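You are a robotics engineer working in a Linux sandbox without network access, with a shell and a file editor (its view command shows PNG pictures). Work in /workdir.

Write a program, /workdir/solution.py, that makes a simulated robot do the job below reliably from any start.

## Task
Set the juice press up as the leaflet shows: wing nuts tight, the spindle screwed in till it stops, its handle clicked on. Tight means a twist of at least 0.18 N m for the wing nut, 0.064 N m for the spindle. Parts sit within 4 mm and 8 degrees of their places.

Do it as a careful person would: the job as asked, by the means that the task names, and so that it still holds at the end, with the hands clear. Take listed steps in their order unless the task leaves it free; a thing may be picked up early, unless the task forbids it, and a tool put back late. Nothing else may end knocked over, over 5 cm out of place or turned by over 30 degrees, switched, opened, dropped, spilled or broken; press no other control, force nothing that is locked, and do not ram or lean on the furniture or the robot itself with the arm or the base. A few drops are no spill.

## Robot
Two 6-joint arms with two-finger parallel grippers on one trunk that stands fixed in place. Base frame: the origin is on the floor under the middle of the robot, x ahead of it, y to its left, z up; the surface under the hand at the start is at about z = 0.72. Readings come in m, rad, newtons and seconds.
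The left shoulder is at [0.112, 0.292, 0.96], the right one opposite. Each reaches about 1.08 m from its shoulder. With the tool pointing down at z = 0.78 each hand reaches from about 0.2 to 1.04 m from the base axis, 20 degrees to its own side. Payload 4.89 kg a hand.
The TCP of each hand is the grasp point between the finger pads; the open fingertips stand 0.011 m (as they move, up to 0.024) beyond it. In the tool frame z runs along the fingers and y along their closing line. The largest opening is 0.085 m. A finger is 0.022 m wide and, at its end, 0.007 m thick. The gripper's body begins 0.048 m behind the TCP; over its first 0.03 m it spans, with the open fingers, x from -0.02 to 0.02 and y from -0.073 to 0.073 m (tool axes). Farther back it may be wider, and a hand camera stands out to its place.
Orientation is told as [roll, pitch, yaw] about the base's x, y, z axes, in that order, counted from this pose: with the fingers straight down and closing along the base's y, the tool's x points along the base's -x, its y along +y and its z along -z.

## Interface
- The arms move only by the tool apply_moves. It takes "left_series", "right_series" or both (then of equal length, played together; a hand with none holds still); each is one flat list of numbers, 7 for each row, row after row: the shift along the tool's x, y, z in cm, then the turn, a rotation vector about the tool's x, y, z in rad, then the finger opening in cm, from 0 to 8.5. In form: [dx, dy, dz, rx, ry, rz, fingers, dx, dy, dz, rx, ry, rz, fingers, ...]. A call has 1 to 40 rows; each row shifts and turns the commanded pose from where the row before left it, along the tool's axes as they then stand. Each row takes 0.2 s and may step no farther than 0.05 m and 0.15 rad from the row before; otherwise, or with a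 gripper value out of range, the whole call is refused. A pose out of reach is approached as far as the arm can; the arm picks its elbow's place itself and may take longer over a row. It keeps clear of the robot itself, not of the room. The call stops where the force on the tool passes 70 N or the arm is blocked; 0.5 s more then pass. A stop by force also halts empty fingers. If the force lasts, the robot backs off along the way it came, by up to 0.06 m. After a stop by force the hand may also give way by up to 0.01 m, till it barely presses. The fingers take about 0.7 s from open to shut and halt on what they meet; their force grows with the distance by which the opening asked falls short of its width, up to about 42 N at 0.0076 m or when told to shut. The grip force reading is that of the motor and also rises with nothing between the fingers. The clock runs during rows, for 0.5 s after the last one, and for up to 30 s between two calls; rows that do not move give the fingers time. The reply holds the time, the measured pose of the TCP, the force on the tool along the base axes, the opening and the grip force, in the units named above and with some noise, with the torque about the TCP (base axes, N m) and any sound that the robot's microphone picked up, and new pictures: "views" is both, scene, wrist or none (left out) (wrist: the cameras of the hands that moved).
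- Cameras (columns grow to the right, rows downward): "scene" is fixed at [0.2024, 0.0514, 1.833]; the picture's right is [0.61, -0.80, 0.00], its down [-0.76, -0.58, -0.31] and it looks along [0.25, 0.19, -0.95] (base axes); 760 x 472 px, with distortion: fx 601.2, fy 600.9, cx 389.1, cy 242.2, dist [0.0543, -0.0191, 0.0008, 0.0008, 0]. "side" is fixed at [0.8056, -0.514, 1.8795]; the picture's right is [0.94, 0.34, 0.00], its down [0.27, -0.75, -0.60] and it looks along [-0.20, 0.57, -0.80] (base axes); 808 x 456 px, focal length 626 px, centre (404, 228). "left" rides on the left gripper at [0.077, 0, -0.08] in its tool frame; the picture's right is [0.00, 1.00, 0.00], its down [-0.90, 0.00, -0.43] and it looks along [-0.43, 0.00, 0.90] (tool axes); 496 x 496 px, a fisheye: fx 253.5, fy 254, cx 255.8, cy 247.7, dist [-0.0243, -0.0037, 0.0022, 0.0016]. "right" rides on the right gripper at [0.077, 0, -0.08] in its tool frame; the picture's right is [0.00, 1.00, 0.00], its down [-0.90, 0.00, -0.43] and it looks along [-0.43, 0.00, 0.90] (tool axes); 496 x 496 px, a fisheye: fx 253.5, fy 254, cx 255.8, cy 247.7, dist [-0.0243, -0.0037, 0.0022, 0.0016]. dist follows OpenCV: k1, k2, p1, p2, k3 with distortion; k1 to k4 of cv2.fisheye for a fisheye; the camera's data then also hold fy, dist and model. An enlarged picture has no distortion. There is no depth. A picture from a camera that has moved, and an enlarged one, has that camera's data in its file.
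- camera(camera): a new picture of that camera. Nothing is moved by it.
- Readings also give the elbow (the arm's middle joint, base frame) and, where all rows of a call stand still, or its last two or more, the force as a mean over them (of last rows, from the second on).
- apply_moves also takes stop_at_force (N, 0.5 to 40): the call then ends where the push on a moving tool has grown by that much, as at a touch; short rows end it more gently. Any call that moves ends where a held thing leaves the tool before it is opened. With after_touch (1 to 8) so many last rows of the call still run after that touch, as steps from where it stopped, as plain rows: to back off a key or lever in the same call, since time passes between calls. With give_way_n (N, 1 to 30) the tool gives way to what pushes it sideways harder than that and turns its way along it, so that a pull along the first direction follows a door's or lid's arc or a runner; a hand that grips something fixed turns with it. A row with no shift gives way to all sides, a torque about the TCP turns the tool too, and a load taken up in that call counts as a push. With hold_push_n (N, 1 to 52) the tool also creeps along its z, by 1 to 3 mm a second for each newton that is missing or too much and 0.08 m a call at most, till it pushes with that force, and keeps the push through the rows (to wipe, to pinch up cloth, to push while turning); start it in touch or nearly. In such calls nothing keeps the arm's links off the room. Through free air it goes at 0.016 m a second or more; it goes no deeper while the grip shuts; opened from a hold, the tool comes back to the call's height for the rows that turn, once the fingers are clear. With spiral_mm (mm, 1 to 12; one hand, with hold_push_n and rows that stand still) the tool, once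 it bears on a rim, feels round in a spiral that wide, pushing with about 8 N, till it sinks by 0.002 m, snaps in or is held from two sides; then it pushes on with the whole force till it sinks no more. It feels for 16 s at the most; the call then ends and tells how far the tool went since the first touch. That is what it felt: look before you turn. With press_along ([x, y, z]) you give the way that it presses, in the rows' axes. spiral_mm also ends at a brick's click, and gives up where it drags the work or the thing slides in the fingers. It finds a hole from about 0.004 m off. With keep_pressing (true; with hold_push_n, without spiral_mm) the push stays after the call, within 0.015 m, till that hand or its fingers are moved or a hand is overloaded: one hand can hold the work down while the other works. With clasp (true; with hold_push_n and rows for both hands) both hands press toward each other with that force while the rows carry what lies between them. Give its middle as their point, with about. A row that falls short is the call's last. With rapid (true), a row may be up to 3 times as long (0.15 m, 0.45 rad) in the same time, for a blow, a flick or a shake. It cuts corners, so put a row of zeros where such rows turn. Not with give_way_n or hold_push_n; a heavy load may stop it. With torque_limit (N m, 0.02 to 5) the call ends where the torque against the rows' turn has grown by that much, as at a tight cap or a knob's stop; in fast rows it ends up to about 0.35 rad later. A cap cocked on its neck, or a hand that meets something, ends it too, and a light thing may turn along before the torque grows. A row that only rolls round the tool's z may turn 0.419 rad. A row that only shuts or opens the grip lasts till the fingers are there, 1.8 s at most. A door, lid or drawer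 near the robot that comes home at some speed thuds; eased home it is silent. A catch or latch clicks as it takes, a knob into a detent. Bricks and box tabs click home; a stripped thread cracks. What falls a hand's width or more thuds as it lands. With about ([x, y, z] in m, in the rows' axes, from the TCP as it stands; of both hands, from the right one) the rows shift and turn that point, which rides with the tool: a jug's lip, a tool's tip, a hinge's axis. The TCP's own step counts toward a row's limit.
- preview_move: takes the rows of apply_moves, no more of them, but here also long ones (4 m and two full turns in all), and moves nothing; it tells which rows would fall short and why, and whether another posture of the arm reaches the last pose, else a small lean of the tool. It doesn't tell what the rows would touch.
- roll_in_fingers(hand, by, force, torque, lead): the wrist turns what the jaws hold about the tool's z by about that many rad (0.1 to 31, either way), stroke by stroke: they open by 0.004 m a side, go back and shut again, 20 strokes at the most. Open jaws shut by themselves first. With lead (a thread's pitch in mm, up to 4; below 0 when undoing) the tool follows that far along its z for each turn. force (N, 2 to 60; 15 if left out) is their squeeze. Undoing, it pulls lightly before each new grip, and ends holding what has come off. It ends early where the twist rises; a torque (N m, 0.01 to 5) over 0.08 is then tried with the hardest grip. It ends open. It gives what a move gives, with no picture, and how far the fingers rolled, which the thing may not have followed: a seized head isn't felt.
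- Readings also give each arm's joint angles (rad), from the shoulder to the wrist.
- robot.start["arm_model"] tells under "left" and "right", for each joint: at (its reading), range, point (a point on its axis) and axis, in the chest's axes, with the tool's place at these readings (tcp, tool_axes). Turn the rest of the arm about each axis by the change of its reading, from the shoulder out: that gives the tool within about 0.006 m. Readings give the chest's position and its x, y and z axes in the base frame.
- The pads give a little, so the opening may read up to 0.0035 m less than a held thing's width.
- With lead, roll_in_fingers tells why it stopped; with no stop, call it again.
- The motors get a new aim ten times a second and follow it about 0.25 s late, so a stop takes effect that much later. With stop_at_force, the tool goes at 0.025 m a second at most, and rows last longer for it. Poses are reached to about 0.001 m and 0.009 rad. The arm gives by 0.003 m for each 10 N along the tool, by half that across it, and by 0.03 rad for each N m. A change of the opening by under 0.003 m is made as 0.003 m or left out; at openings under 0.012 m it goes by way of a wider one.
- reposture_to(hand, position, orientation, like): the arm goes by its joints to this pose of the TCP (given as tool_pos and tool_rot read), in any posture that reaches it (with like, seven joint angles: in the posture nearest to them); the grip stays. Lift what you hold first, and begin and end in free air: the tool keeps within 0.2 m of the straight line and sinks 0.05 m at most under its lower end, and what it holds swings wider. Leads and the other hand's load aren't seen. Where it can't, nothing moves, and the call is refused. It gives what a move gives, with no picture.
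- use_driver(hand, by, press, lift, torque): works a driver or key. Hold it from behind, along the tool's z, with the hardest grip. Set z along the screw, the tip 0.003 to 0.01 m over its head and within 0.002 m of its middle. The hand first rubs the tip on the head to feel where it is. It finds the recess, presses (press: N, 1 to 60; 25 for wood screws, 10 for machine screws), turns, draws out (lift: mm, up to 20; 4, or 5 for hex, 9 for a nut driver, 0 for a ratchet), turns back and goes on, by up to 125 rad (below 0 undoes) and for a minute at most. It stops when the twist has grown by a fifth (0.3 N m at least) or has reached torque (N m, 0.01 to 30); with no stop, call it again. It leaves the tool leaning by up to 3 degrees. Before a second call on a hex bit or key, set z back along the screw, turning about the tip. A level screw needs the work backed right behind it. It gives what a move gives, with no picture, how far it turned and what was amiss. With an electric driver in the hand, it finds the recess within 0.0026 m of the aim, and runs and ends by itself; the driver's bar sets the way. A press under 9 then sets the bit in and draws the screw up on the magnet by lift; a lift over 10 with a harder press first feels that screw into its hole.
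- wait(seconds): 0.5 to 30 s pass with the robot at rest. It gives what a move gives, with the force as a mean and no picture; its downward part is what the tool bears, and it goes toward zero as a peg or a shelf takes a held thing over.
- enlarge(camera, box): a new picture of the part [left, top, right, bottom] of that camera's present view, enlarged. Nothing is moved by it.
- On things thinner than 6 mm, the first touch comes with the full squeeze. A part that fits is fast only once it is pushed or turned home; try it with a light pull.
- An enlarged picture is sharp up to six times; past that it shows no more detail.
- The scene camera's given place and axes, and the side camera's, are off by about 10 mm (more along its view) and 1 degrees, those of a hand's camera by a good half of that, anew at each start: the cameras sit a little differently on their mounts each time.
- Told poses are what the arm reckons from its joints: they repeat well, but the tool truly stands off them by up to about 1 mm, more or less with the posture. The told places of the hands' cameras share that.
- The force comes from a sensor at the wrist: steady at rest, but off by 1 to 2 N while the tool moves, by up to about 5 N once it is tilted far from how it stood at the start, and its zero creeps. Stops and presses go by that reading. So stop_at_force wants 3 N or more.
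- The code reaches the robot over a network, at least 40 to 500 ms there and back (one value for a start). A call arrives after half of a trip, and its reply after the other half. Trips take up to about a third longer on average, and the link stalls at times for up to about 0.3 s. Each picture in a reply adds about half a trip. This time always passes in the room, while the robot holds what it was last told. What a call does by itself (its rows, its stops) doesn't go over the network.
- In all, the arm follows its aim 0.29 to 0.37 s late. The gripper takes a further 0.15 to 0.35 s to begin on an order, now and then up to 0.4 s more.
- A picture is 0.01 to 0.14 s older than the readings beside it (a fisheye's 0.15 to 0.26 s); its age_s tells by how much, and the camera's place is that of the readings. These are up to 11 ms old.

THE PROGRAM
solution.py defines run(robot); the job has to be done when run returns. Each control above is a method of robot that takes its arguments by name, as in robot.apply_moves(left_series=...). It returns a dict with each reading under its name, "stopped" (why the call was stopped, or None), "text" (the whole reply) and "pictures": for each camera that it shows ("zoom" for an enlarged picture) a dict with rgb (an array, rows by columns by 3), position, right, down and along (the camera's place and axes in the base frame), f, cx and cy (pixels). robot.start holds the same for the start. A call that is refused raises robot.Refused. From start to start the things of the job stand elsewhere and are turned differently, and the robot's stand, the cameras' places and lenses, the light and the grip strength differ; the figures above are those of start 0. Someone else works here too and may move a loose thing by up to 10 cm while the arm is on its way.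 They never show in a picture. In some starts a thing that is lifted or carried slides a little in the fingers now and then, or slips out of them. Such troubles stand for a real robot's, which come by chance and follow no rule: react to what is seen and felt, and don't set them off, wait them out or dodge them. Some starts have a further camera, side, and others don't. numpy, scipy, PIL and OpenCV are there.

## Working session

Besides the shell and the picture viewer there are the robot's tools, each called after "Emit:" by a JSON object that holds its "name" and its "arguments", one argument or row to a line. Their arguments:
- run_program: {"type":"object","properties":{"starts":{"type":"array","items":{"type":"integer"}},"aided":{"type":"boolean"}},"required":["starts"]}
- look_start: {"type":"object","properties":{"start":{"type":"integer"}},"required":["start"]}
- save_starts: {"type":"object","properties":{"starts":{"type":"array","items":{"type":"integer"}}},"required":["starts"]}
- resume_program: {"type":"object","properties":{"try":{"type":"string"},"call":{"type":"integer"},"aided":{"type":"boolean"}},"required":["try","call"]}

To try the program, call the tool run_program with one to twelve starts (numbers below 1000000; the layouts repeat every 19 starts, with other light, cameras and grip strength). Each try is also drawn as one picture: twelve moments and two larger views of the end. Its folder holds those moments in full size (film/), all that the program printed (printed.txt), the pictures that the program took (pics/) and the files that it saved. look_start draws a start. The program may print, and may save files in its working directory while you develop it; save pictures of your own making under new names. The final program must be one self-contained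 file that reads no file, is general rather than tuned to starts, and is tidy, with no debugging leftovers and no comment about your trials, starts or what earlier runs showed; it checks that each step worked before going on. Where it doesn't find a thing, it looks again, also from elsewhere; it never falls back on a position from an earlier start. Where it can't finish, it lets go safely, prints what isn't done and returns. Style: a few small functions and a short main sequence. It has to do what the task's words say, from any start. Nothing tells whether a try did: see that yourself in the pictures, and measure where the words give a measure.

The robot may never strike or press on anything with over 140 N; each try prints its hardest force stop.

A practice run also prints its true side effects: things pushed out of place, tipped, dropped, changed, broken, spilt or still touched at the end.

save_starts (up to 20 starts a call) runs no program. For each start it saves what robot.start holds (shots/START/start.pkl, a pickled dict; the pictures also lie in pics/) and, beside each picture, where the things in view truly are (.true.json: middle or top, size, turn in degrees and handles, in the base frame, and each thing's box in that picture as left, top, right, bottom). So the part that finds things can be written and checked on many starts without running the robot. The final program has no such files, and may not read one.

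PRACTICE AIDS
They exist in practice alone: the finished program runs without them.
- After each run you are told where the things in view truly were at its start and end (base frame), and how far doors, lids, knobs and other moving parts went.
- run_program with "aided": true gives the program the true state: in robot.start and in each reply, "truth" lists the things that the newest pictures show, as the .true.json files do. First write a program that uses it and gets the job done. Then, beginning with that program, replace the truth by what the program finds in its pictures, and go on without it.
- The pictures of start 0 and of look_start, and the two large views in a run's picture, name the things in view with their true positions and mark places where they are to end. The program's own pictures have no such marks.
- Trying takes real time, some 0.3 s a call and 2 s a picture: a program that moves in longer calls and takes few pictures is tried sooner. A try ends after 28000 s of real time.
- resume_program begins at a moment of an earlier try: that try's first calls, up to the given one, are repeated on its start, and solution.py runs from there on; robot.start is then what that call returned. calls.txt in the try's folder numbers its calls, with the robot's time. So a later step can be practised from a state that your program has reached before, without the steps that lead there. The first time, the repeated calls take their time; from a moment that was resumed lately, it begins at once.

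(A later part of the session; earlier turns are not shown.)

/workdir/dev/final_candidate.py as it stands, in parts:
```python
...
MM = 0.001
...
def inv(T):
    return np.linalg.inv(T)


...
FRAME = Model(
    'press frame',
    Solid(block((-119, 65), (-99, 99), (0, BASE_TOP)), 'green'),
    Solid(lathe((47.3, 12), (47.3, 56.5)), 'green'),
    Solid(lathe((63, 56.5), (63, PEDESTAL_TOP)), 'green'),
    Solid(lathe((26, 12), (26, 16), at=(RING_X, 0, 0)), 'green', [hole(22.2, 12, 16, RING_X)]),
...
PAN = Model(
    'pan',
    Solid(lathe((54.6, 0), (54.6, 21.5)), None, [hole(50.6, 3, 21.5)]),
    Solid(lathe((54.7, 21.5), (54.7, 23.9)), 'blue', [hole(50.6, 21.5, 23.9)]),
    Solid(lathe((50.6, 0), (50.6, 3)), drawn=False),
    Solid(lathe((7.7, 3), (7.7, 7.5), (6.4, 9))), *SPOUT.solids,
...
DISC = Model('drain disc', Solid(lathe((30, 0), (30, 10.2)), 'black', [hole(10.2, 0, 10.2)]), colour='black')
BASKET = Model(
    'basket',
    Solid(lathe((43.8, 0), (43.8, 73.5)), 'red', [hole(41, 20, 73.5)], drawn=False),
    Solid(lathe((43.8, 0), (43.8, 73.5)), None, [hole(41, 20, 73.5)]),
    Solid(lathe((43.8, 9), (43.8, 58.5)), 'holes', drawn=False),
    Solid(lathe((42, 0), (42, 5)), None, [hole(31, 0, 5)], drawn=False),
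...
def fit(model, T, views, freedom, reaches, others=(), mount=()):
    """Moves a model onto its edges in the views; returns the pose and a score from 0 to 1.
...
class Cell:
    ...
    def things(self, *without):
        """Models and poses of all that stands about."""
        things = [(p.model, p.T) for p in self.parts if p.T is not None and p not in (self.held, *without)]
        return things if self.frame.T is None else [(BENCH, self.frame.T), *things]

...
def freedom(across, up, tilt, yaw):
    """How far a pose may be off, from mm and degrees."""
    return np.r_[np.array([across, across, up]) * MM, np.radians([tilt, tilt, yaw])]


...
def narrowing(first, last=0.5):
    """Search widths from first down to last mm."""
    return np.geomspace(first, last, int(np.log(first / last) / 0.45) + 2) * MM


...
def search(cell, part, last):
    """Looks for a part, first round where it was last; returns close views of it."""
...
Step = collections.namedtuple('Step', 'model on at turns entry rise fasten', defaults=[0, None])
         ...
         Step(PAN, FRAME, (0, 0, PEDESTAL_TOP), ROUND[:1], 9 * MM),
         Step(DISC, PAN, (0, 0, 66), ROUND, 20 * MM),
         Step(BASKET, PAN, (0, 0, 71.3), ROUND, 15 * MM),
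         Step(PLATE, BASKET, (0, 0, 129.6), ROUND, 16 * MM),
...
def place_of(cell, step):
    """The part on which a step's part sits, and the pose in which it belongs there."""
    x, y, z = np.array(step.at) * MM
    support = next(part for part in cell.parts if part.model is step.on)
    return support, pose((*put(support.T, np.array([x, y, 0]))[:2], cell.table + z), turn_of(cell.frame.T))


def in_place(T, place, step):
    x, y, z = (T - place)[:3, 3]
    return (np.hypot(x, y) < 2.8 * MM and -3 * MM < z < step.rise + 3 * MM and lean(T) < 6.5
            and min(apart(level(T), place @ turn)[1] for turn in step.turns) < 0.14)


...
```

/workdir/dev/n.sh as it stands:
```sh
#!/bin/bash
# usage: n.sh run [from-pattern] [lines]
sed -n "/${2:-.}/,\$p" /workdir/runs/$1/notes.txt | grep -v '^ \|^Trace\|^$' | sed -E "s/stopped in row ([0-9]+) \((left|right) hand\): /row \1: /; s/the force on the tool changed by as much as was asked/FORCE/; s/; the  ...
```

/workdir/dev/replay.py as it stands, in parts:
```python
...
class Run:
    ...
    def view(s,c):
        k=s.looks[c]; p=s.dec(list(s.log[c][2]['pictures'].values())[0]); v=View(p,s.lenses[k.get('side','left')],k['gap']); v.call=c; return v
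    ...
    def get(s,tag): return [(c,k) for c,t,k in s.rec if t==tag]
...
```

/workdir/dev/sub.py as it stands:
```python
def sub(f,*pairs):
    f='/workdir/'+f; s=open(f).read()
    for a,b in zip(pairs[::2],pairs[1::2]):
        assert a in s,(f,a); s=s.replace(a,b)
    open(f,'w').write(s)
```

```bash
cd /workdir; export OMP_NUM_THREADS=1 OPENBLAS_NUM_THREADS=1; cat dev/sum.sh; dev/sum.sh 031 10 | cut -c1-220 | head -70
```

```text
#!/bin/bash
# usage: sum.sh RUNNUMBER : troubles and odd things per start
for d in /workdir/runs/$1_start*; do echo "== $(basename $d) $(grep -c 'do DONE' $d/notes.txt) done, $(tail -1 $d/notes.txt)"; 
grep -h "TROUBLE\|missing \['\|search \|put_aside\|heard: [^s]\|spiral\|withstands\|Traceback\|tighten False" $d/notes.txt | sed -E "s/stopped in row ([0-9]+) \((left|right) hand\): /row \1: /; s/; the commanded pose [a-z' ,]*//; s/apply_moves //; s/'//g; s/, /,/g; s/ +/ /g; s/ F \[.*//" | cut -c1-${W:-130} | head -${2:-12}; done
== 031_start100 12 done, [546 1336s] end cpu 172.281
[59 164s] ! {} row 14: the held thing left the tool[heard: thud]
[59 164s] carry TROUBLE the arm did not arrive: row 14: the held thing left the tool
[244 628s] put_aside True wing nut <-238.9,-45.3,9.9 l89.6 y120> cpu 78s
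== 031_start101 12 done, [647 1492s] end cpu 203.327
[70 172s] put_aside False drain disc <-45.0,-189.7,7.8 l0.0 y-0>
[90 219s] put_aside True cross beam <-289.9,-199.4,1.0 l0.3 y150>
[124 292s] close_on TROUBLE the basket is no longer there
[247 550s] search washer <-129.5,-245.0,17.6 l1.0 y-0>
[300 690s] put_aside True wing nut <-260.1,-320.4,9.1 l89.9 y-90> cpu 58s
[447 1044s] put_aside True wing nut <-269.6,-249.3,9.5 l90.1 y-0> cpu 59s
== 031_start102 12 done, [547 1251s] end cpu 136.724
[42 103s] search beaker <-155.8,304.6,-0.1 l0.0 y0>
[350 811s] put_aside True wing nut <-275.4,-308.9,9.5 l89.9 y150> cpu 61s
[537 1223s] ! {hold_push_n: 8,spiral_mm: 4} row 3: it sank and bears again,or is held from two sides[]
== 031_start103 12 done, [678 1648s] end cpu 310.017
[54 138s] search wing nut <-164.1,-186.6,15.0 l131.6 y-102> cpu 17s
[133 328s] fit_on TROUBLE the basket did not come free
[153 372s] carry TROUBLE the arm did not arrive: row 6: the held thing left the tool
[215 596s] ! {} row 13: the held thing left the tool[heard: thud]
[215 596s] carry TROUBLE the arm did not arrive: row 13: the held thing left the tool
[338 899s] put_aside True wing nut <-280.3,-280.0,9.1 l90.2 y90> cpu 66s
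[481 1223s] put_aside True wing nut <-261.4,-174.8,10.0 l90.1 y-60> cpu 77s
== 031_start104 12 done, [528 1192s] end cpu 94.162
[59 154s] ! {} row 7: the held thing left the tool[heard: thud]
[59 154s] carry TROUBLE the arm did not arrive: row 7: the held thing left the tool
== 031_start105 12 done, [537 1405s] end cpu 73.133
[59 170s] carry TROUBLE the arm did not arrive: row 6: the held thing left the tool
== 031_start106 12 done, [544 1277s] end cpu 136.5
[295 695s] tighten False 0.36 0.19 2.89
[346 821s] put_aside True wing nut <-284.9,-328.8,8.9 l90.1 y-150> cpu 62s
== 031_start113 12 done, [587 1335s] end cpu 281.427
[224 511s] put_aside True wing nut <-239.3,-45.3,9.4 l89.9 y120> cpu 92s
[346 754s] put_aside False wing nut <-28.4,-355.6,8.6 l84.6 y165> cpu 11s
[366 829s] put_aside True spindle <-339.0,-31.9,6.4 l84.6 y60> cpu 19s
[391 909s] put_aside True wing nut <-238.9,34.5,8.9 l90.1 y120> cpu 74s
== 031_start117 12 done, [670 1580s] end cpu 218.117
[90 214s] search washer <-134.8,257.4,7.4 l0.4 y-0> cpu 13s
[284 640s] search washer <-163.5,-175.0,6.5 l30.6 y2>
[330 772s] put_aside True wing nut <-224.4,108.8,8.6 l89.8 y-30> cpu 72s
[478 1131s] put_aside True wing nut <-275.3,-288.6,8.8 l90.0 y150> cpu 51s
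== 031_start99 12 done, [545 1240s] end cpu 86.391
[42 107s] search beaker <117.5,72.2,-0.4 l0.0 y-0>
[198 446s] search washer <-132.4,-179.8,17.2 l0.5 y0>
[228 506s] search washer <-131.0,-244.8,17.4 l0.5 y-0>
```

View /workdir/runs/031_start103/film.png

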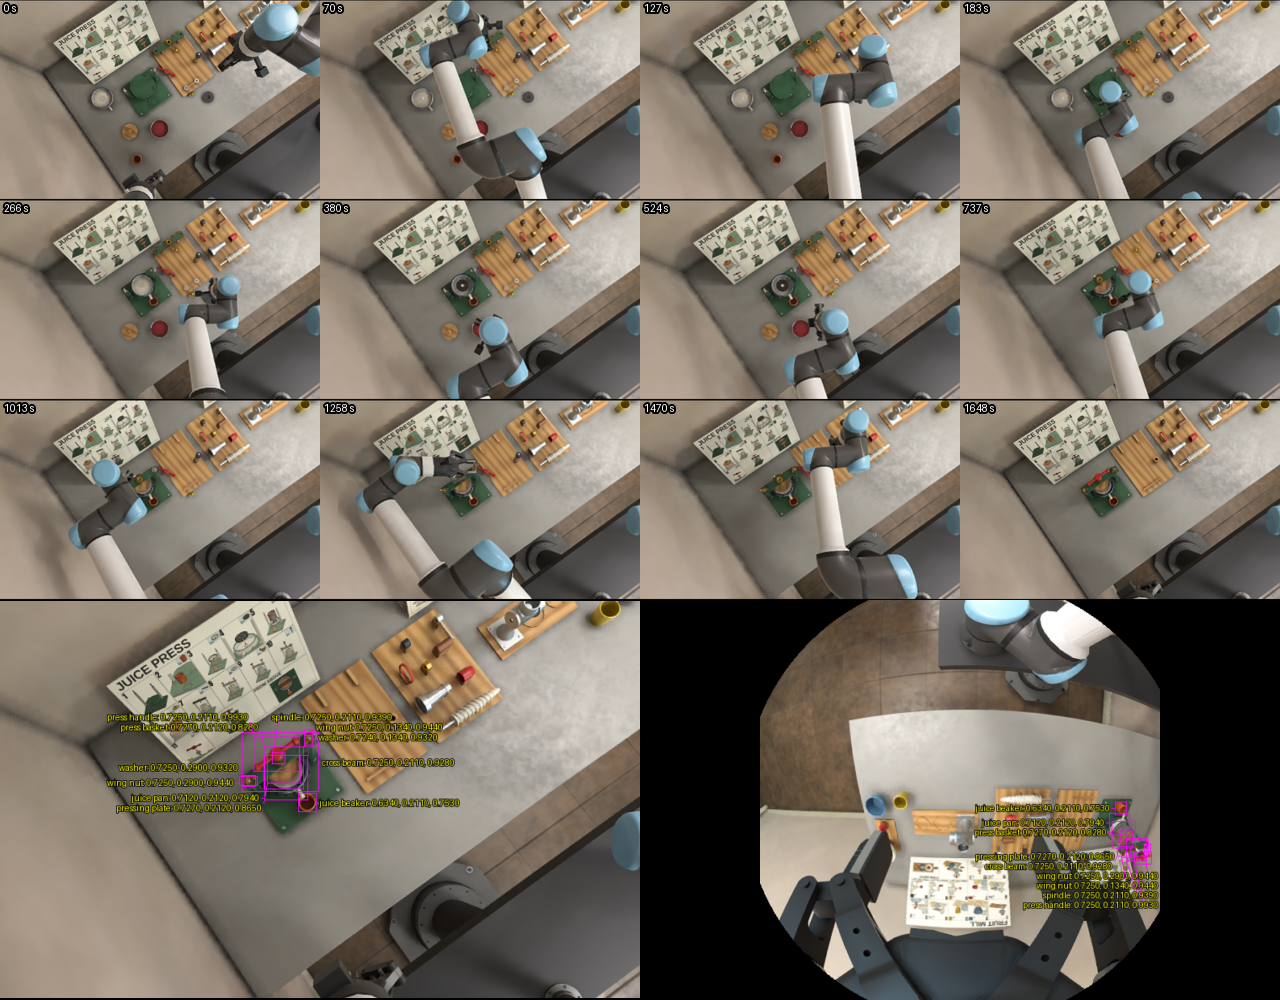

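```bash
cd /workdir; export OMP_NUM_THREADS=1 OPENBLAS_NUM_THREADS=1; for d in runs/031_start*; do echo $(basename $d) $(grep -h "tighten True" $d/notes.txt | awk '{print $(NF-1)}') $(grep -ho "heard: snap[a-z ,]*\|heard: click[a-z ,]*" $d/notes.txt | sort | uniq -c); done; grep -h "tighten" runs/031_start105/notes.txt | head -3;  W=170 dev/n.sh 031_start105 '.' 200 | sed -n '/DONE beaker/,/DONE pressing/p' | grep -v "find\|approach"; ls runs/031_start105
```

```text
031_start100 0.34 0.31 0.25 1 heard: snap
031_start101 0.35 0.35 0.26 1 heard: snap
031_start102 0.35 0.38 0.5 1 heard: snap
031_start103 0.35 0.32 0.29 1 heard: snap
031_start104 0.4 0.36 0.24 1 heard: snap
031_start105 0.34 0.36 0.25 1 heard: snap
031_start106 0.33 0.45 0.51 1 heard: snap
031_start113 0.43 0.33 0.34 1 heard: snap
031_start117 0.33 0.31 0.42 1 heard: snap
031_start99 0.29 0.32 0.41 1 heard: snap
[328 870s]   tighten True 0.36 0.34 2.07
[450 1172s]   tighten True 0.38 0.36 0.34
[505 1320s]   tighten True 0.22 0.25 -0.8
[43 123s] do DONE beaker
[56 163s]   close_on gap 3.8 F [-0.2,0.2,-0.4] off [0.0,-0.4,-0.3]
[58 166s]   hold <66.7,204.9,21.1 l0.4 y-17> moved [0.2,-0.4,0.0] [0.3,-0.1,-0.6] 0.679 gap 3.8 F [0.7,-1.0,-2.6]
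[59 170s]      ! {} row 6: the held thing left the tool[] F [0.3,-0.2,0.4] M [0.02,0.08,0.0]
[59 170s]    carry TROUBLE the arm did not arrive: row 6: the held thing left the tool
[76 222s]   close_on gap 3.5 F [0.0,0.3,0.0] off [-0.5,-0.1,-0.1]
[78 225s]   hold <104.1,167.6,19.7 l0.4 y-36> moved [-0.4,0.6,0.2] [-0.3,-0.4,-0.2] 0.709 gap 3.5 F [0.2,-0.2,-1.9]
[80 233s]    hold <-0.2,0.3,84.9 l0.7 y-0> moved [-0.3,0.5,0.4] [-0.6,0.1,0.4] 0.712 gap 3.5 F [0.0,0.1,-1.0]
[80 233s]   carry <-0.1,0.3,61.9 l0.0 y0> 0.502 lean 1
[82 240s]   lower <0.2,0.1,63.2 l0.3 y-0> gap 3.5 F [-3.0,1.8,1.7]
[84 246s]   release gap 12.2 F [0.3,0.0,-0.2]
[85 246s]   confirm pan <0.3,0.1,61.5 l0.2 y-0> 0.727
[85 246s] do DONE pan cpu 8s
[98 277s]   close_on gap 58.9 F [0.1,0.7,1.0] off [-0.1,-0.0,-0.4]
[100 280s]   hold <-225.0,-338.3,20.1 l0.6 y1> moved [-0.2,0.3,0.1] [0.1,0.6,0.0] 0.748 gap 58.9 F [0.4,0.8,-0.6]
[102 291s]    hold <1.0,-1.0,101.1 l0.9 y-135> moved [-0.7,-0.5,-0.2] [-0.1,-0.9,-0.0] 0.767 gap 58.9 F [0.0,0.0,-0.3]
[102 291s]   carry <0.6,-1.1,66.1 l0.0 y-135> 0.738 lean 1
[104 298s]   lower <0.5,-0.6,66.3 l0.2 y-135> gap 58.9 F [0.5,-0.3,1.6]
[106 304s]   release gap 66.9 F [0.2,0.1,-0.1]
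[107 304s]   confirm drain disc <0.2,-0.1,66.1 l0.2 y-135> 0.795
[107 304s] do DONE drain disc
[120 334s]   close_on gap 3.5 F [0.3,0.1,-0.1] off [-0.4,0.2,0.1]
[122 337s]   hold <-204.1,53.8,19.4 l1.0 y0> moved [1.2,1.2,0.4] [-0.8,0.3,-0.2] 0.651 gap 3.5 F [0.0,-0.4,-4.2]
[124 343s]    hold <0.8,-0.9,100.2 l0.3 y-15> moved [-0.2,-0.0,-0.1] [-0.2,0.0,-0.2] 0.687 gap 3.5 F [-0.2,-0.4,-3.8]
[124 343s]   carry <-0.1,-1.5,71.3 l0.0 y-15> 0.695 lean 1
[126 349s]   lower <0.8,-2.1,71.9 l0.1 y-15> gap 3.5 F [0.1,0.0,-1.2]
[128 356s]   release gap 12.2 F [0.0,0.3,-0.1]
[129 356s]   confirm basket <0.7,-2.0,71.6 l0.3 y-15> 0.767
[129 356s] do DONE basket
[142 389s]   close_on gap 23.7 F [0.1,-0.2,0.7] off [-0.2,-0.4,0.6]
[144 392s]   hold <-92.9,234.9,20.3 l0.4 y2> moved [-0.4,-0.7,-0.4] [-0.2,0.3,-0.1] 0.68 gap 23.7 F [-0.2,0.7,0.3]
[146 400s]    hold <-1.0,-1.9,159.3 l0.4 y105> moved [0.7,0.5,0.1] [0.2,0.1,0.2] 0.752 gap 23.7 F [-0.6,1.5,0.3]
[146 400s]   carry <0.8,-2.4,129.6 l0.0 y105> 0.648 lean 12
[148 407s]   lower <0.8,-2.7,129.7 l0.3 y105> gap 23.7 F [-0.2,0.8,0.1]
[150 414s]   release gap 32.0 F [-0.5,0.6,0.3]
[151 414s]   confirm pressing plate <0.5,-3.1,129.3 l0.4 y105> 0.714
[151 414s] do DONE pressing plate
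calls.txt
film
film.png
log.pkl
notes.txt
pics
printed.txt
rec.pkl
solution.py
```

```bash
cd /workdir; export OMP_NUM_THREADS=1 OPENBLAS_NUM_THREADS=1; cat > /tmp/c.py <<'E'
import re,glob,numpy as np
np.set_printoptions(precision=1,suppress=True,linewidth=200)
rows={}
for d in sorted(glob.glob('/workdir/runs/0[23]*_start*')):
    try: L=open(d+'/notes.txt').read().splitlines()
    except: continue
    carry=lower=None
    for l in L:
        m=re.search(r'(carry|lower|confirm [a-z ]+?) <(-?[\d.]+),(-?[\d.]+),(-?[\d.]+) l([\d.]+)',l)
        if not m: continue
        v=np.array([float(m[i]) for i in (2,3,4)])
        if m[1]=='carry': carry=v
        elif m[1]=='lower': lower=v
        elif carry is not None and lower is not None: rows.setdefault(m[1][8:],[]).append((d[-13:],carry,lower,v))
for k in ('beaker','pan','drain disc','basket','pressing plate','cross beam'):
    r=rows[k]; c0=np.array([-91.4,0]) if k=='beaker' else 0
    a=np.array([[x[i][:2]-c0 for i in (1,2,3)] for x in r]); n=np.linalg.norm(a,axis=2)
    print(k,len(r),'mean',a.mean(0).ravel(),'sd',a.std(0).ravel(),'max',n.max(0),'top',np.sort(n[:,2])[-6:], 'corr',[round(np.corrcoef(a[:,0,i],a[:,2,i])[0,1],2) for i in (0,1)])
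E
python /tmp/c.py
```

```text
beaker 85 mean [0.8 0.2 1.  0.2 0.4 0.2] sd [0.4 0.4 0.5 0.5 0.6 0.5] max [2.  2.4 2.2] top [1.4 1.6 1.7 1.7 2.  2.2] corr [np.float64(0.45), np.float64(0.59)]
pan 82 mean [-0.   0.   0.  -0.   0.1 -0.1] sd [0.3 0.6 0.4 0.7 0.5 0.7] max [2.4 2.5 1.9] top [1.5 1.5 1.9 1.9 1.9 1.9] corr [np.float64(0.48), np.float64(0.8)]
drain disc 77 mean [ 0.9  0.   1.  -0.1  0.7 -0. ] sd [0.7 0.7 0.8 0.8 0.7 0.7] max [3.3 3.7 3.1] top [2.  2.  2.1 2.1 2.3 3.1] corr [np.float64(0.88), np.float64(0.76)]
basket 73 mean [ 0.9 -0.   1.  -0.1  1.  -0.1] sd [0.7 0.7 1.1 1.  1.  0.7] max [2.5 6.1 2.9] top [2.3 2.3 2.4 2.5 2.5 2.9] corr [np.float64(0.72), np.float64(0.71)]
pressing plate 73 mean [ 1.1 -0.1  1.1 -0.2  0.7 -0.2] sd [1.1 0.8 1.1 0.9 1.1 0.9] max [3.8 4.2 3.4] top [2.6 2.9 3.  3.1 3.2 3.4] corr [np.float64(0.86), np.float64(0.89)]
cross beam 63 mean [-0.1 -0.1  0.  -0.   0.   0.1] sd [0.3 0.4 0.6 0.5 0.6 0.6] max [1.3 2.1 1.8] top [1.2 1.4 1.5 1.5 1.7 1.8] corr [np.float64(0.29), np.float64(0.41)]
```

```bash
cd /workdir; export OMP_NUM_THREADS=1 OPENBLAS_NUM_THREADS=1; sed -n 1,95p dev/hooks.py | cut -c1-220
```

```text
# ======== dev hooks
import pickle, time, traceback
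TRUTH = {}; NOTES = open('notes.txt', 'w'); CALLS = [0]; CLOCK = [0]; DEPTH = [0]; CELL = []
def fmt(x):
    if isinstance(x, np.ndarray) and x.shape == (4, 4):
        L = inv(CELL[0].frame.T) @ x if CELL and CELL[0].frame.T is not None else x
        return f"<{L[0,3]*1e3:.1f},{L[1,3]*1e3:.1f},{L[2,3]*1e3:.1f} l{lean(L):.1f} y{np.degrees(np.arctan2(L[1,0],L[0,0])):.0f}>"
    if isinstance(x, Part): return x.model.name
    if isinstance(x, Grip): return f'Grip(w{x.width} c{x.cost:.1f} tilt{lean(x.T@DOWN):.0f})'
    return np.round(x, 3).tolist() if isinstance(x, (np.ndarray, float)) else x
def say(*a):
    print(f'[{CALLS[0]} {CLOCK[0]:.0f}s]' + ' ' * DEPTH[0], *[fmt(x) for x in a], file=NOTES, flush=True)
class Logged:
    def __init__(s, robot):
        s._r = robot; s.start = robot.start; s.Refused = robot.Refused
        s.keep('start', {}, robot.start)
    def keep(s, name, k, r):
        CLOCK[0] = r.get('time_s', CLOCK[0])
        for t in r.get('truth') or []: TRUTH[(t['name'], tuple(np.round(t.get('middle', t.get('centre', (0, 0, 0)))[:2], 2)))] = t
        d = dict(r); d['pictures'] = {c: dict(p, rgb=cv2.imencode('.png', p['rgb'], [cv2.IMWRITE_PNG_COMPRESSION, 1])[1]) for c, p in (r.get('pictures') or {}).items()}
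        with open('log.pkl', 'ab') as f: pickle.dump((CALLS[0], name, k, d), f)
        h = 'right' if 'right_series' in k else 'left'
        sound = [l for l in r.get('text', '').splitlines() if 'sound' in l.lower() or 'heard' in l.lower()]
        if name not in ('start', 'camera', 'enlarge') and (r.get('stopped') or sound or 'hold_push_n' in k or name != 'apply_moves'):
            say('  !', name, {a: b for a, b in k.items() if 'series' not in a and a != 'press_along'}, r.get('stopped'), sound, 'F', r[h + '_force'], 'M', r[h + '_ft_torque'])
    def __getattr__(s, name):
        def call(**k):
            r = getattr(s._r, name)(**k); CALLS[0] += 1; s.keep(name, k, r); return r
        return call
def record(tag, **k):
    with open('rec.pkl', 'ab') as f: pickle.dump((CALLS[0], tag, k), f)
def state(cell):
    return dict(parts=[(p.T, p.hold, p.seated) for p in cell.parts], lost=[p.lost for p in cell.parts], held=cell.parts.index(cell.held) if cell.held else None, hand=cell.hand.name,
                hands={h.name: (h.lens.error, h.lens.table, (h.lens.mount,), h.opening, {k: v for k, v in h.picture.items() if k != 'rgb'}) for h in (cell.left, cell.right)})
_look = Hand.look
def look(self, point, radius):
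    v = _look(self, point, radius); v.call = CALLS[0]
    record('look', T=self.T, gap=self.gap, point=point, radius=radius, side=self.name, state=state(CELL[0])); return v
Hand.look = look
LASTFIT = [None]
_fit = fit
def fit(*a, **k):
    LASTFIT[0] = _fit(*a, **k); return LASTFIT[0]
def spy(name, show):
    f = globals()[name]
    def g(*a, **k):
        DEPTH[0] += 1; t0 = time.process_time()
        try: r = f(*a, **k)
        except Trouble as e:
            if not getattr(e, 'told', 0): say(name, 'TROUBLE', e); e.told = 1
            raise
        finally: DEPTH[0] -= 1
        dt = time.process_time() - t0
        if name not in ('fit_on', 'let_go'): say(name, *show(r, *a), *([f'cpu {dt:.0f}s'] if dt > 8 else []))
        record(name, state=state(CELL[0]))
        return r
    globals()[name] = g
def feel(c): return ['gap', round(c.hand.gap, 1), 'F', np.round(c.hand.reply[c.hand.name + '_force'], 1).tolist()]
spy('calibrate', lambda r, c, *a: [c.hand.name, r[:3, 3], float(LASTFIT[0][1]), c.hand.lens.error[:3, 3] * 1e3])
spy('survey', lambda r, c: ['missing', [p.model.name for p in c.parts if p.T is None]])
spy('take_stock', lambda r, c, *a: [c.board.T])
spy('search', lambda r, c, p, l: [p, p.T])
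spy('find', lambda r, c, p: [p, p.T, float(LASTFIT[0][1])])
spy('approach', lambda r, c, p, *a: [r, p.T, float(LASTFIT[0][1]), 'lean', round(lean(c.hand.T @ DOWN))])
spy('close_on', lambda r, c, p, g: [*feel(c), 'off', ((c.hand.T - p.T @ g.T)[:3, 3] * 1e3).round(1)])
_check = check_hold
def check_hold(cell, *a):
    p = cell.held; h0 = p.hold; v = _check(cell, *a); d = inv(h0) @ p.hold
    say('hold', p.T, 'moved', ((put(p.hold, p.model.middle) - put(h0, p.model.middle)) * 1e3).round(1), np.degrees(h0[:3, :3] @ turn_of(d)).round(1), float(LASTFIT[0][1]), *feel(cell)); return v
spy('carry', lambda r, c, *a: [r, float(LASTFIT[0][1]), 'lean', round(lean(c.hand.T @ DOWN))])
spy('lower', lambda r, c, *a: [c.hand.T @ c.held.hold, *feel(c)])
spy('release', lambda r, c: feel(c))
spy('put_aside', lambda r, c, p, *a: [r, p, p.T])
spy('shut_in', lambda r, c, p: [r, p, p.T])
spy('regrip', lambda r, c, p, g: [c.hand.T, round(c.hand.roll(c.hand.T), 2), *feel(c), 'tw', r, c.hand.twist])
spy('tighten', lambda r, h, t: [r, t, h.twist, round(h.roll(h.T), 2)])
spy('follow', lambda r, c, p, *a: [p.T, float(LASTFIT[0][1])])
spy('confirm', lambda r, c, p, *a: [p, p.T, float(LASTFIT[0][1])])
spy('do', lambda r, c, st: ['DONE', st.model.name])
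spy('fit_on', lambda r, *a: [])
spy('let_go', lambda r, *a: [])
spy('click_on', lambda r, c, *a: [])
spy('withstands_pull', lambda r, c, *a: [r])
STEPS[-1] = STEPS[-1]._replace(fasten=click_on)
def begin(robot, saved=None):
    robot = Logged(robot)
    if saved:
        st = pickle.loads(bytes.fromhex(saved)); robot.start = dict(robot.start)
        robot.start['pictures'] = {n: dict(h[4], rgb=np.full((496, 496, 3), 128, np.uint8)) for n, h in st['hands'].items()}
    cell = Cell(robot); CELL.append(cell)
    if saved:
        for p, s in zip(cell.parts, st['parts']): p.T, p.hold, p.seated = s
        for h in (cell.left, cell.right): h.lens.error, h.lens.table, _, h.opening, _ = st['hands'][h.name]
        cell.held = None if st['held'] is None else cell.parts[st['held']]; cell.hand = getattr(cell, st['hand'])
    return cell
```

```bash
cd /workdir; export OMP_NUM_THREADS=1 OPENBLAS_NUM_THREADS=1; cat > /tmp/d.py <<'E'
exec(open('/workdir/dev/replay.py').read())
import os
out={}
for d in sorted(glob.glob('/workdir/runs/031_*')+glob.glob('/workdir/runs/028_*')):
    R=Run(os.path.basename(d))
    for c,k in R.get('carry'):
        cell=R.cell(c,True); part=cell.held
        if part is None or part.model not in (DISC,BASKET) or np.linalg.norm((part.T-R.F)[:2,3])>.01: continue
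        v=R.view(c); row=[]
        for sup in (cell.parts[3],cell.frame):
            others=[*cell.things(sup)[1:],(part.model,part.T)]
            T,sc=fit(sup.model,sup.T,[v],freedom(1,.1,0,0),narrowing(1.5),others)
            row+=[*(inv(R.F)@T)[:2,3]*1e3,sc]
        pan=cell.parts[3]; T,sc=fit(PAN,pan.T,[v],freedom(1,1,0,0),narrowing(1.5),[*cell.things(pan)[1:],(part.model,part.T)])
        row+=[*(inv(R.F)@T)[:3,3]*1e3,sc,*(inv(R.F)@pan.T)[:2,3]*1e3]
        out.setdefault(part.model.name,[]).append(row)
        if part.model is BASKET: print(os.path.basename(d),c,np.round(row,1))
for k,v in out.items(): print(k,len(v),np.mean(v,0).round(2),np.std(v,0).round(2),sep='\n  ')
E
python /tmp/d.py
```

```text
028_start80 188 [-0.  -0.5  0.8  0.3 -0.1  0.5 -0.  -0.5 62.   0.8  0.2  0.4]
028_start81 106 [ 1.2 -0.1  0.6 -0.2  0.2  0.4  1.  -0.1 63.1  0.7 -0.   0.3]
028_start83 104 [ 0.3  0.4  0.7  0.1  0.3  0.4  0.1  0.4 63.4  0.8 -0.7  0.1]
028_start84 224 [ 1.3 -0.9  0.8 -0.  -0.2  0.5  1.2 -0.9 62.8  0.8 -0.1 -0.4]
028_start85 104 [ 0.8 -0.   0.7  0.3  0.1  0.5  0.7 -0.  62.9  0.7 -0.9 -0.8]
028_start86 105 [ 1.2 -0.4  0.6  0.4  1.3  0.4  1.2 -0.1 63.6  0.6  0.7  1.8]
028_start87 104 [ 1.4  0.3  0.8  0.3  0.2  0.6  1.3  0.4 62.5  0.8  0.6  0.1]
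028_start88 104 [ 0.3  0.7  0.8  0.3  0.3  0.5  0.3  0.7 62.7  0.8  0.1  0.8]
031_start100 124 [ 1.8 -0.5  0.7  0.4  0.1  0.4  1.6 -0.5 62.9  0.7  0.4  0.2]
031_start101 143 [ 1.6 -0.2  0.7  0.3  0.2  0.5  1.4 -0.1 63.   0.7  0.2 -0.7]
031_start102 120 [ 1.   0.8  0.7  0.2  0.4  0.5  0.8  0.8 63.1  0.7 -0.1  0.5]
031_start103 194 [ 1.4  0.8  0.7  0.2  0.8  0.4  1.2  0.8 63.4  0.7 -0.3  0.7]
031_start104 124 [ 1.1  0.7  0.7  0.1  0.8  0.4  0.9  0.8 63.5  0.7  0.6  0.1]
031_start105 124 [-0.1 -1.5  0.7 -0.4  0.   0.5 -0.1 -1.4 62.3  0.7  0.3  0.1]
031_start106 104 [ 1.4  0.2  0.7  0.   0.3  0.5  1.3  0.3 63.2  0.8  0.5 -0.1]
031_start113 106 [ 1.1 -0.5  0.7 -0.1  0.3  0.5  1.  -0.5 62.8  0.7  0.1  0.3]
031_start117 172 [ 1.4  0.5  0.8 -0.2  0.3  0.5  1.3  0.5 62.7  0.8 -0.1 -0.6]
031_start99 120 [ 0.6  0.5  0.7  0.1  0.1  0.5  0.4  0.5 63.1  0.7  0.1  0.2]
drain disc
  19
  [ 0.96 -0.    0.75  0.28  0.24  0.49  0.93  0.02 62.3   0.75  0.07  0.13]
  [0.52 0.7  0.02 0.22 0.39 0.04 0.51 0.71 0.19 0.03 0.41 0.58]
basket
  18
  [ 0.99  0.01  0.71  0.1   0.3   0.47  0.88  0.06 62.95  0.73  0.09  0.16]
  [0.53 0.63 0.05 0.22 0.34 0.05 0.51 0.63 0.4  0.04 0.42 0.58]
```

```bash
cd /workdir; export OMP_NUM_THREADS=1 OPENBLAS_NUM_THREADS=1; cat > /tmp/e.py <<'E'
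exec(open('/workdir/dev/sub.py').read())
sub('src/90_steps.py',"Step(DISC, PAN,","Step(DISC, FRAME,","Step(BASKET, PAN,","Step(BASKET, FRAME,","np.hypot(x, y) < 2.8 * MM","np.hypot(x, y) < 2.5 * MM",
'''"""The part on which a step's part sits, and the pose in which it belongs there."""''','''"""The part by which a step's part is placed, and the pose in which it belongs there."""''')
E
python /tmp/e.py; python dev/build.py; cp solution.py dev/final_candidate.py; python dev/build.py dev/hooks.py dev/full.py; cp -r src dev/src_032
W=170 dev/n.sh 031_start101 '.' 200 | sed -n '/DONE drain/,/DONE basket/p'; W=170 dev/n.sh 031_start102 '.' 300 | tail -16
```

```text
1839 lines
1946 lines
[112 268s] do DONE drain disc cpu 11s
[117 278s]   find basket <-163.5,284.4,0.5 l0.0 y-1> 0.688
[120 284s]   approach Grip(w4 c0.5 tilt24) <-163.6,284.3,0.8 l0.0 y-2> 0.644 lean 24
[124 292s]    close_on TROUBLE the basket is no longer there
[131 306s]   find basket <-90.6,268.4,0.6 l0.0 y0> 0.649
[134 312s]   approach Grip(w4 c0.5 tilt12) <-90.7,268.4,0.8 l0.0 y-2> 0.682 lean 12
[139 322s]   close_on gap 4.3 F [-0.7,0.1,-0.1] off [0.1,-0.0,-0.2]
[141 325s]   hold <-90.5,266.9,21.4 l0.4 y-3> moved [0.9,-1.1,-0.4] [0.3,0.2,0.7] 0.494 gap 4.3 F [-0.5,0.0,-4.5]
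[143 333s]    hold <0.0,-0.0,100.0 l0.3 y-90> moved [0.5,-0.2,-0.2] [0.3,0.1,0.2] 0.65 gap 4.3 F [-0.5,0.2,-3.8]
[143 333s]   carry <1.6,-0.2,71.3 l0.0 y-90> 0.718 lean 12
[145 338s]   lower <1.6,0.4,72.6 l0.2 y-90> gap 4.3 F [-0.3,-0.7,0.5]
[147 344s]   release gap 11.9 F [-0.2,0.2,-0.4]
[148 344s]   confirm basket <1.0,0.4,72.1 l0.4 y-90> 0.74
[148 344s] do DONE basket
[522 1188s]   find handle <-229.0,24.8,0.4 l0.0 y36> 0.767
[525 1193s]   approach Grip(w26 c0.0 tilt0) <-228.9,25.0,0.6 l0.0 y36> 0.751 lean 0
[530 1204s]   close_on gap 25.2 F [-0.5,0.0,0.5] off [0.3,0.1,-0.4]
[532 1206s]   hold <-228.3,25.0,20.3 l0.3 y36> moved [-0.8,-0.7,-0.1] [0.1,0.3,-0.0] 0.765 gap 25.2 F [-0.9,-0.3,-1.1]
[534 1214s]    hold <2.0,2.0,290.8 l1.4 y-90> moved [1.0,0.7,0.3] [0.6,1.2,-0.0] 0.44 gap 25.2 F [-0.9,-0.3,-0.5]
[534 1214s]   carry <1.0,0.7,266.5 l0.0 y-90> 0.584 lean 0
[536 1219s]      ! {stop_at_force: 8} row 6: FORCE[] F [-1.1,0.2,0.5] M [0.01,-0.13,0.02]
[537 1223s]      ! {hold_push_n: 8,spiral_mm: 4} row 3: it sank and bears again,or is held from two sides[] F [-0.1,0.2,1.6] M [-0.01,-0.09,0.02]
[538 1224s]   lower <0.9,2.2,268.3 l0.5 y-90> gap 25.2 F [-0.7,0.1,5.0]
[540 1230s]   release gap 33.5 F [-0.3,-0.2,0.1]
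[541 1230s]   confirm handle <0.7,0.9,266.8 l0.8 y-90> 0.679
[544 1242s]      ! {stop_at_force: 32} row 34: FORCE[heard: snap] F [-2.0,-0.2,3.6] M [-0.01,-0.08,0.03]
[545 1246s]   click_on
[546 1246s]   confirm handle <1.0,0.9,265.2 l0.6 y-90> 0.696
[546 1246s] do DONE handle
[547 1251s] end cpu 136.724
```

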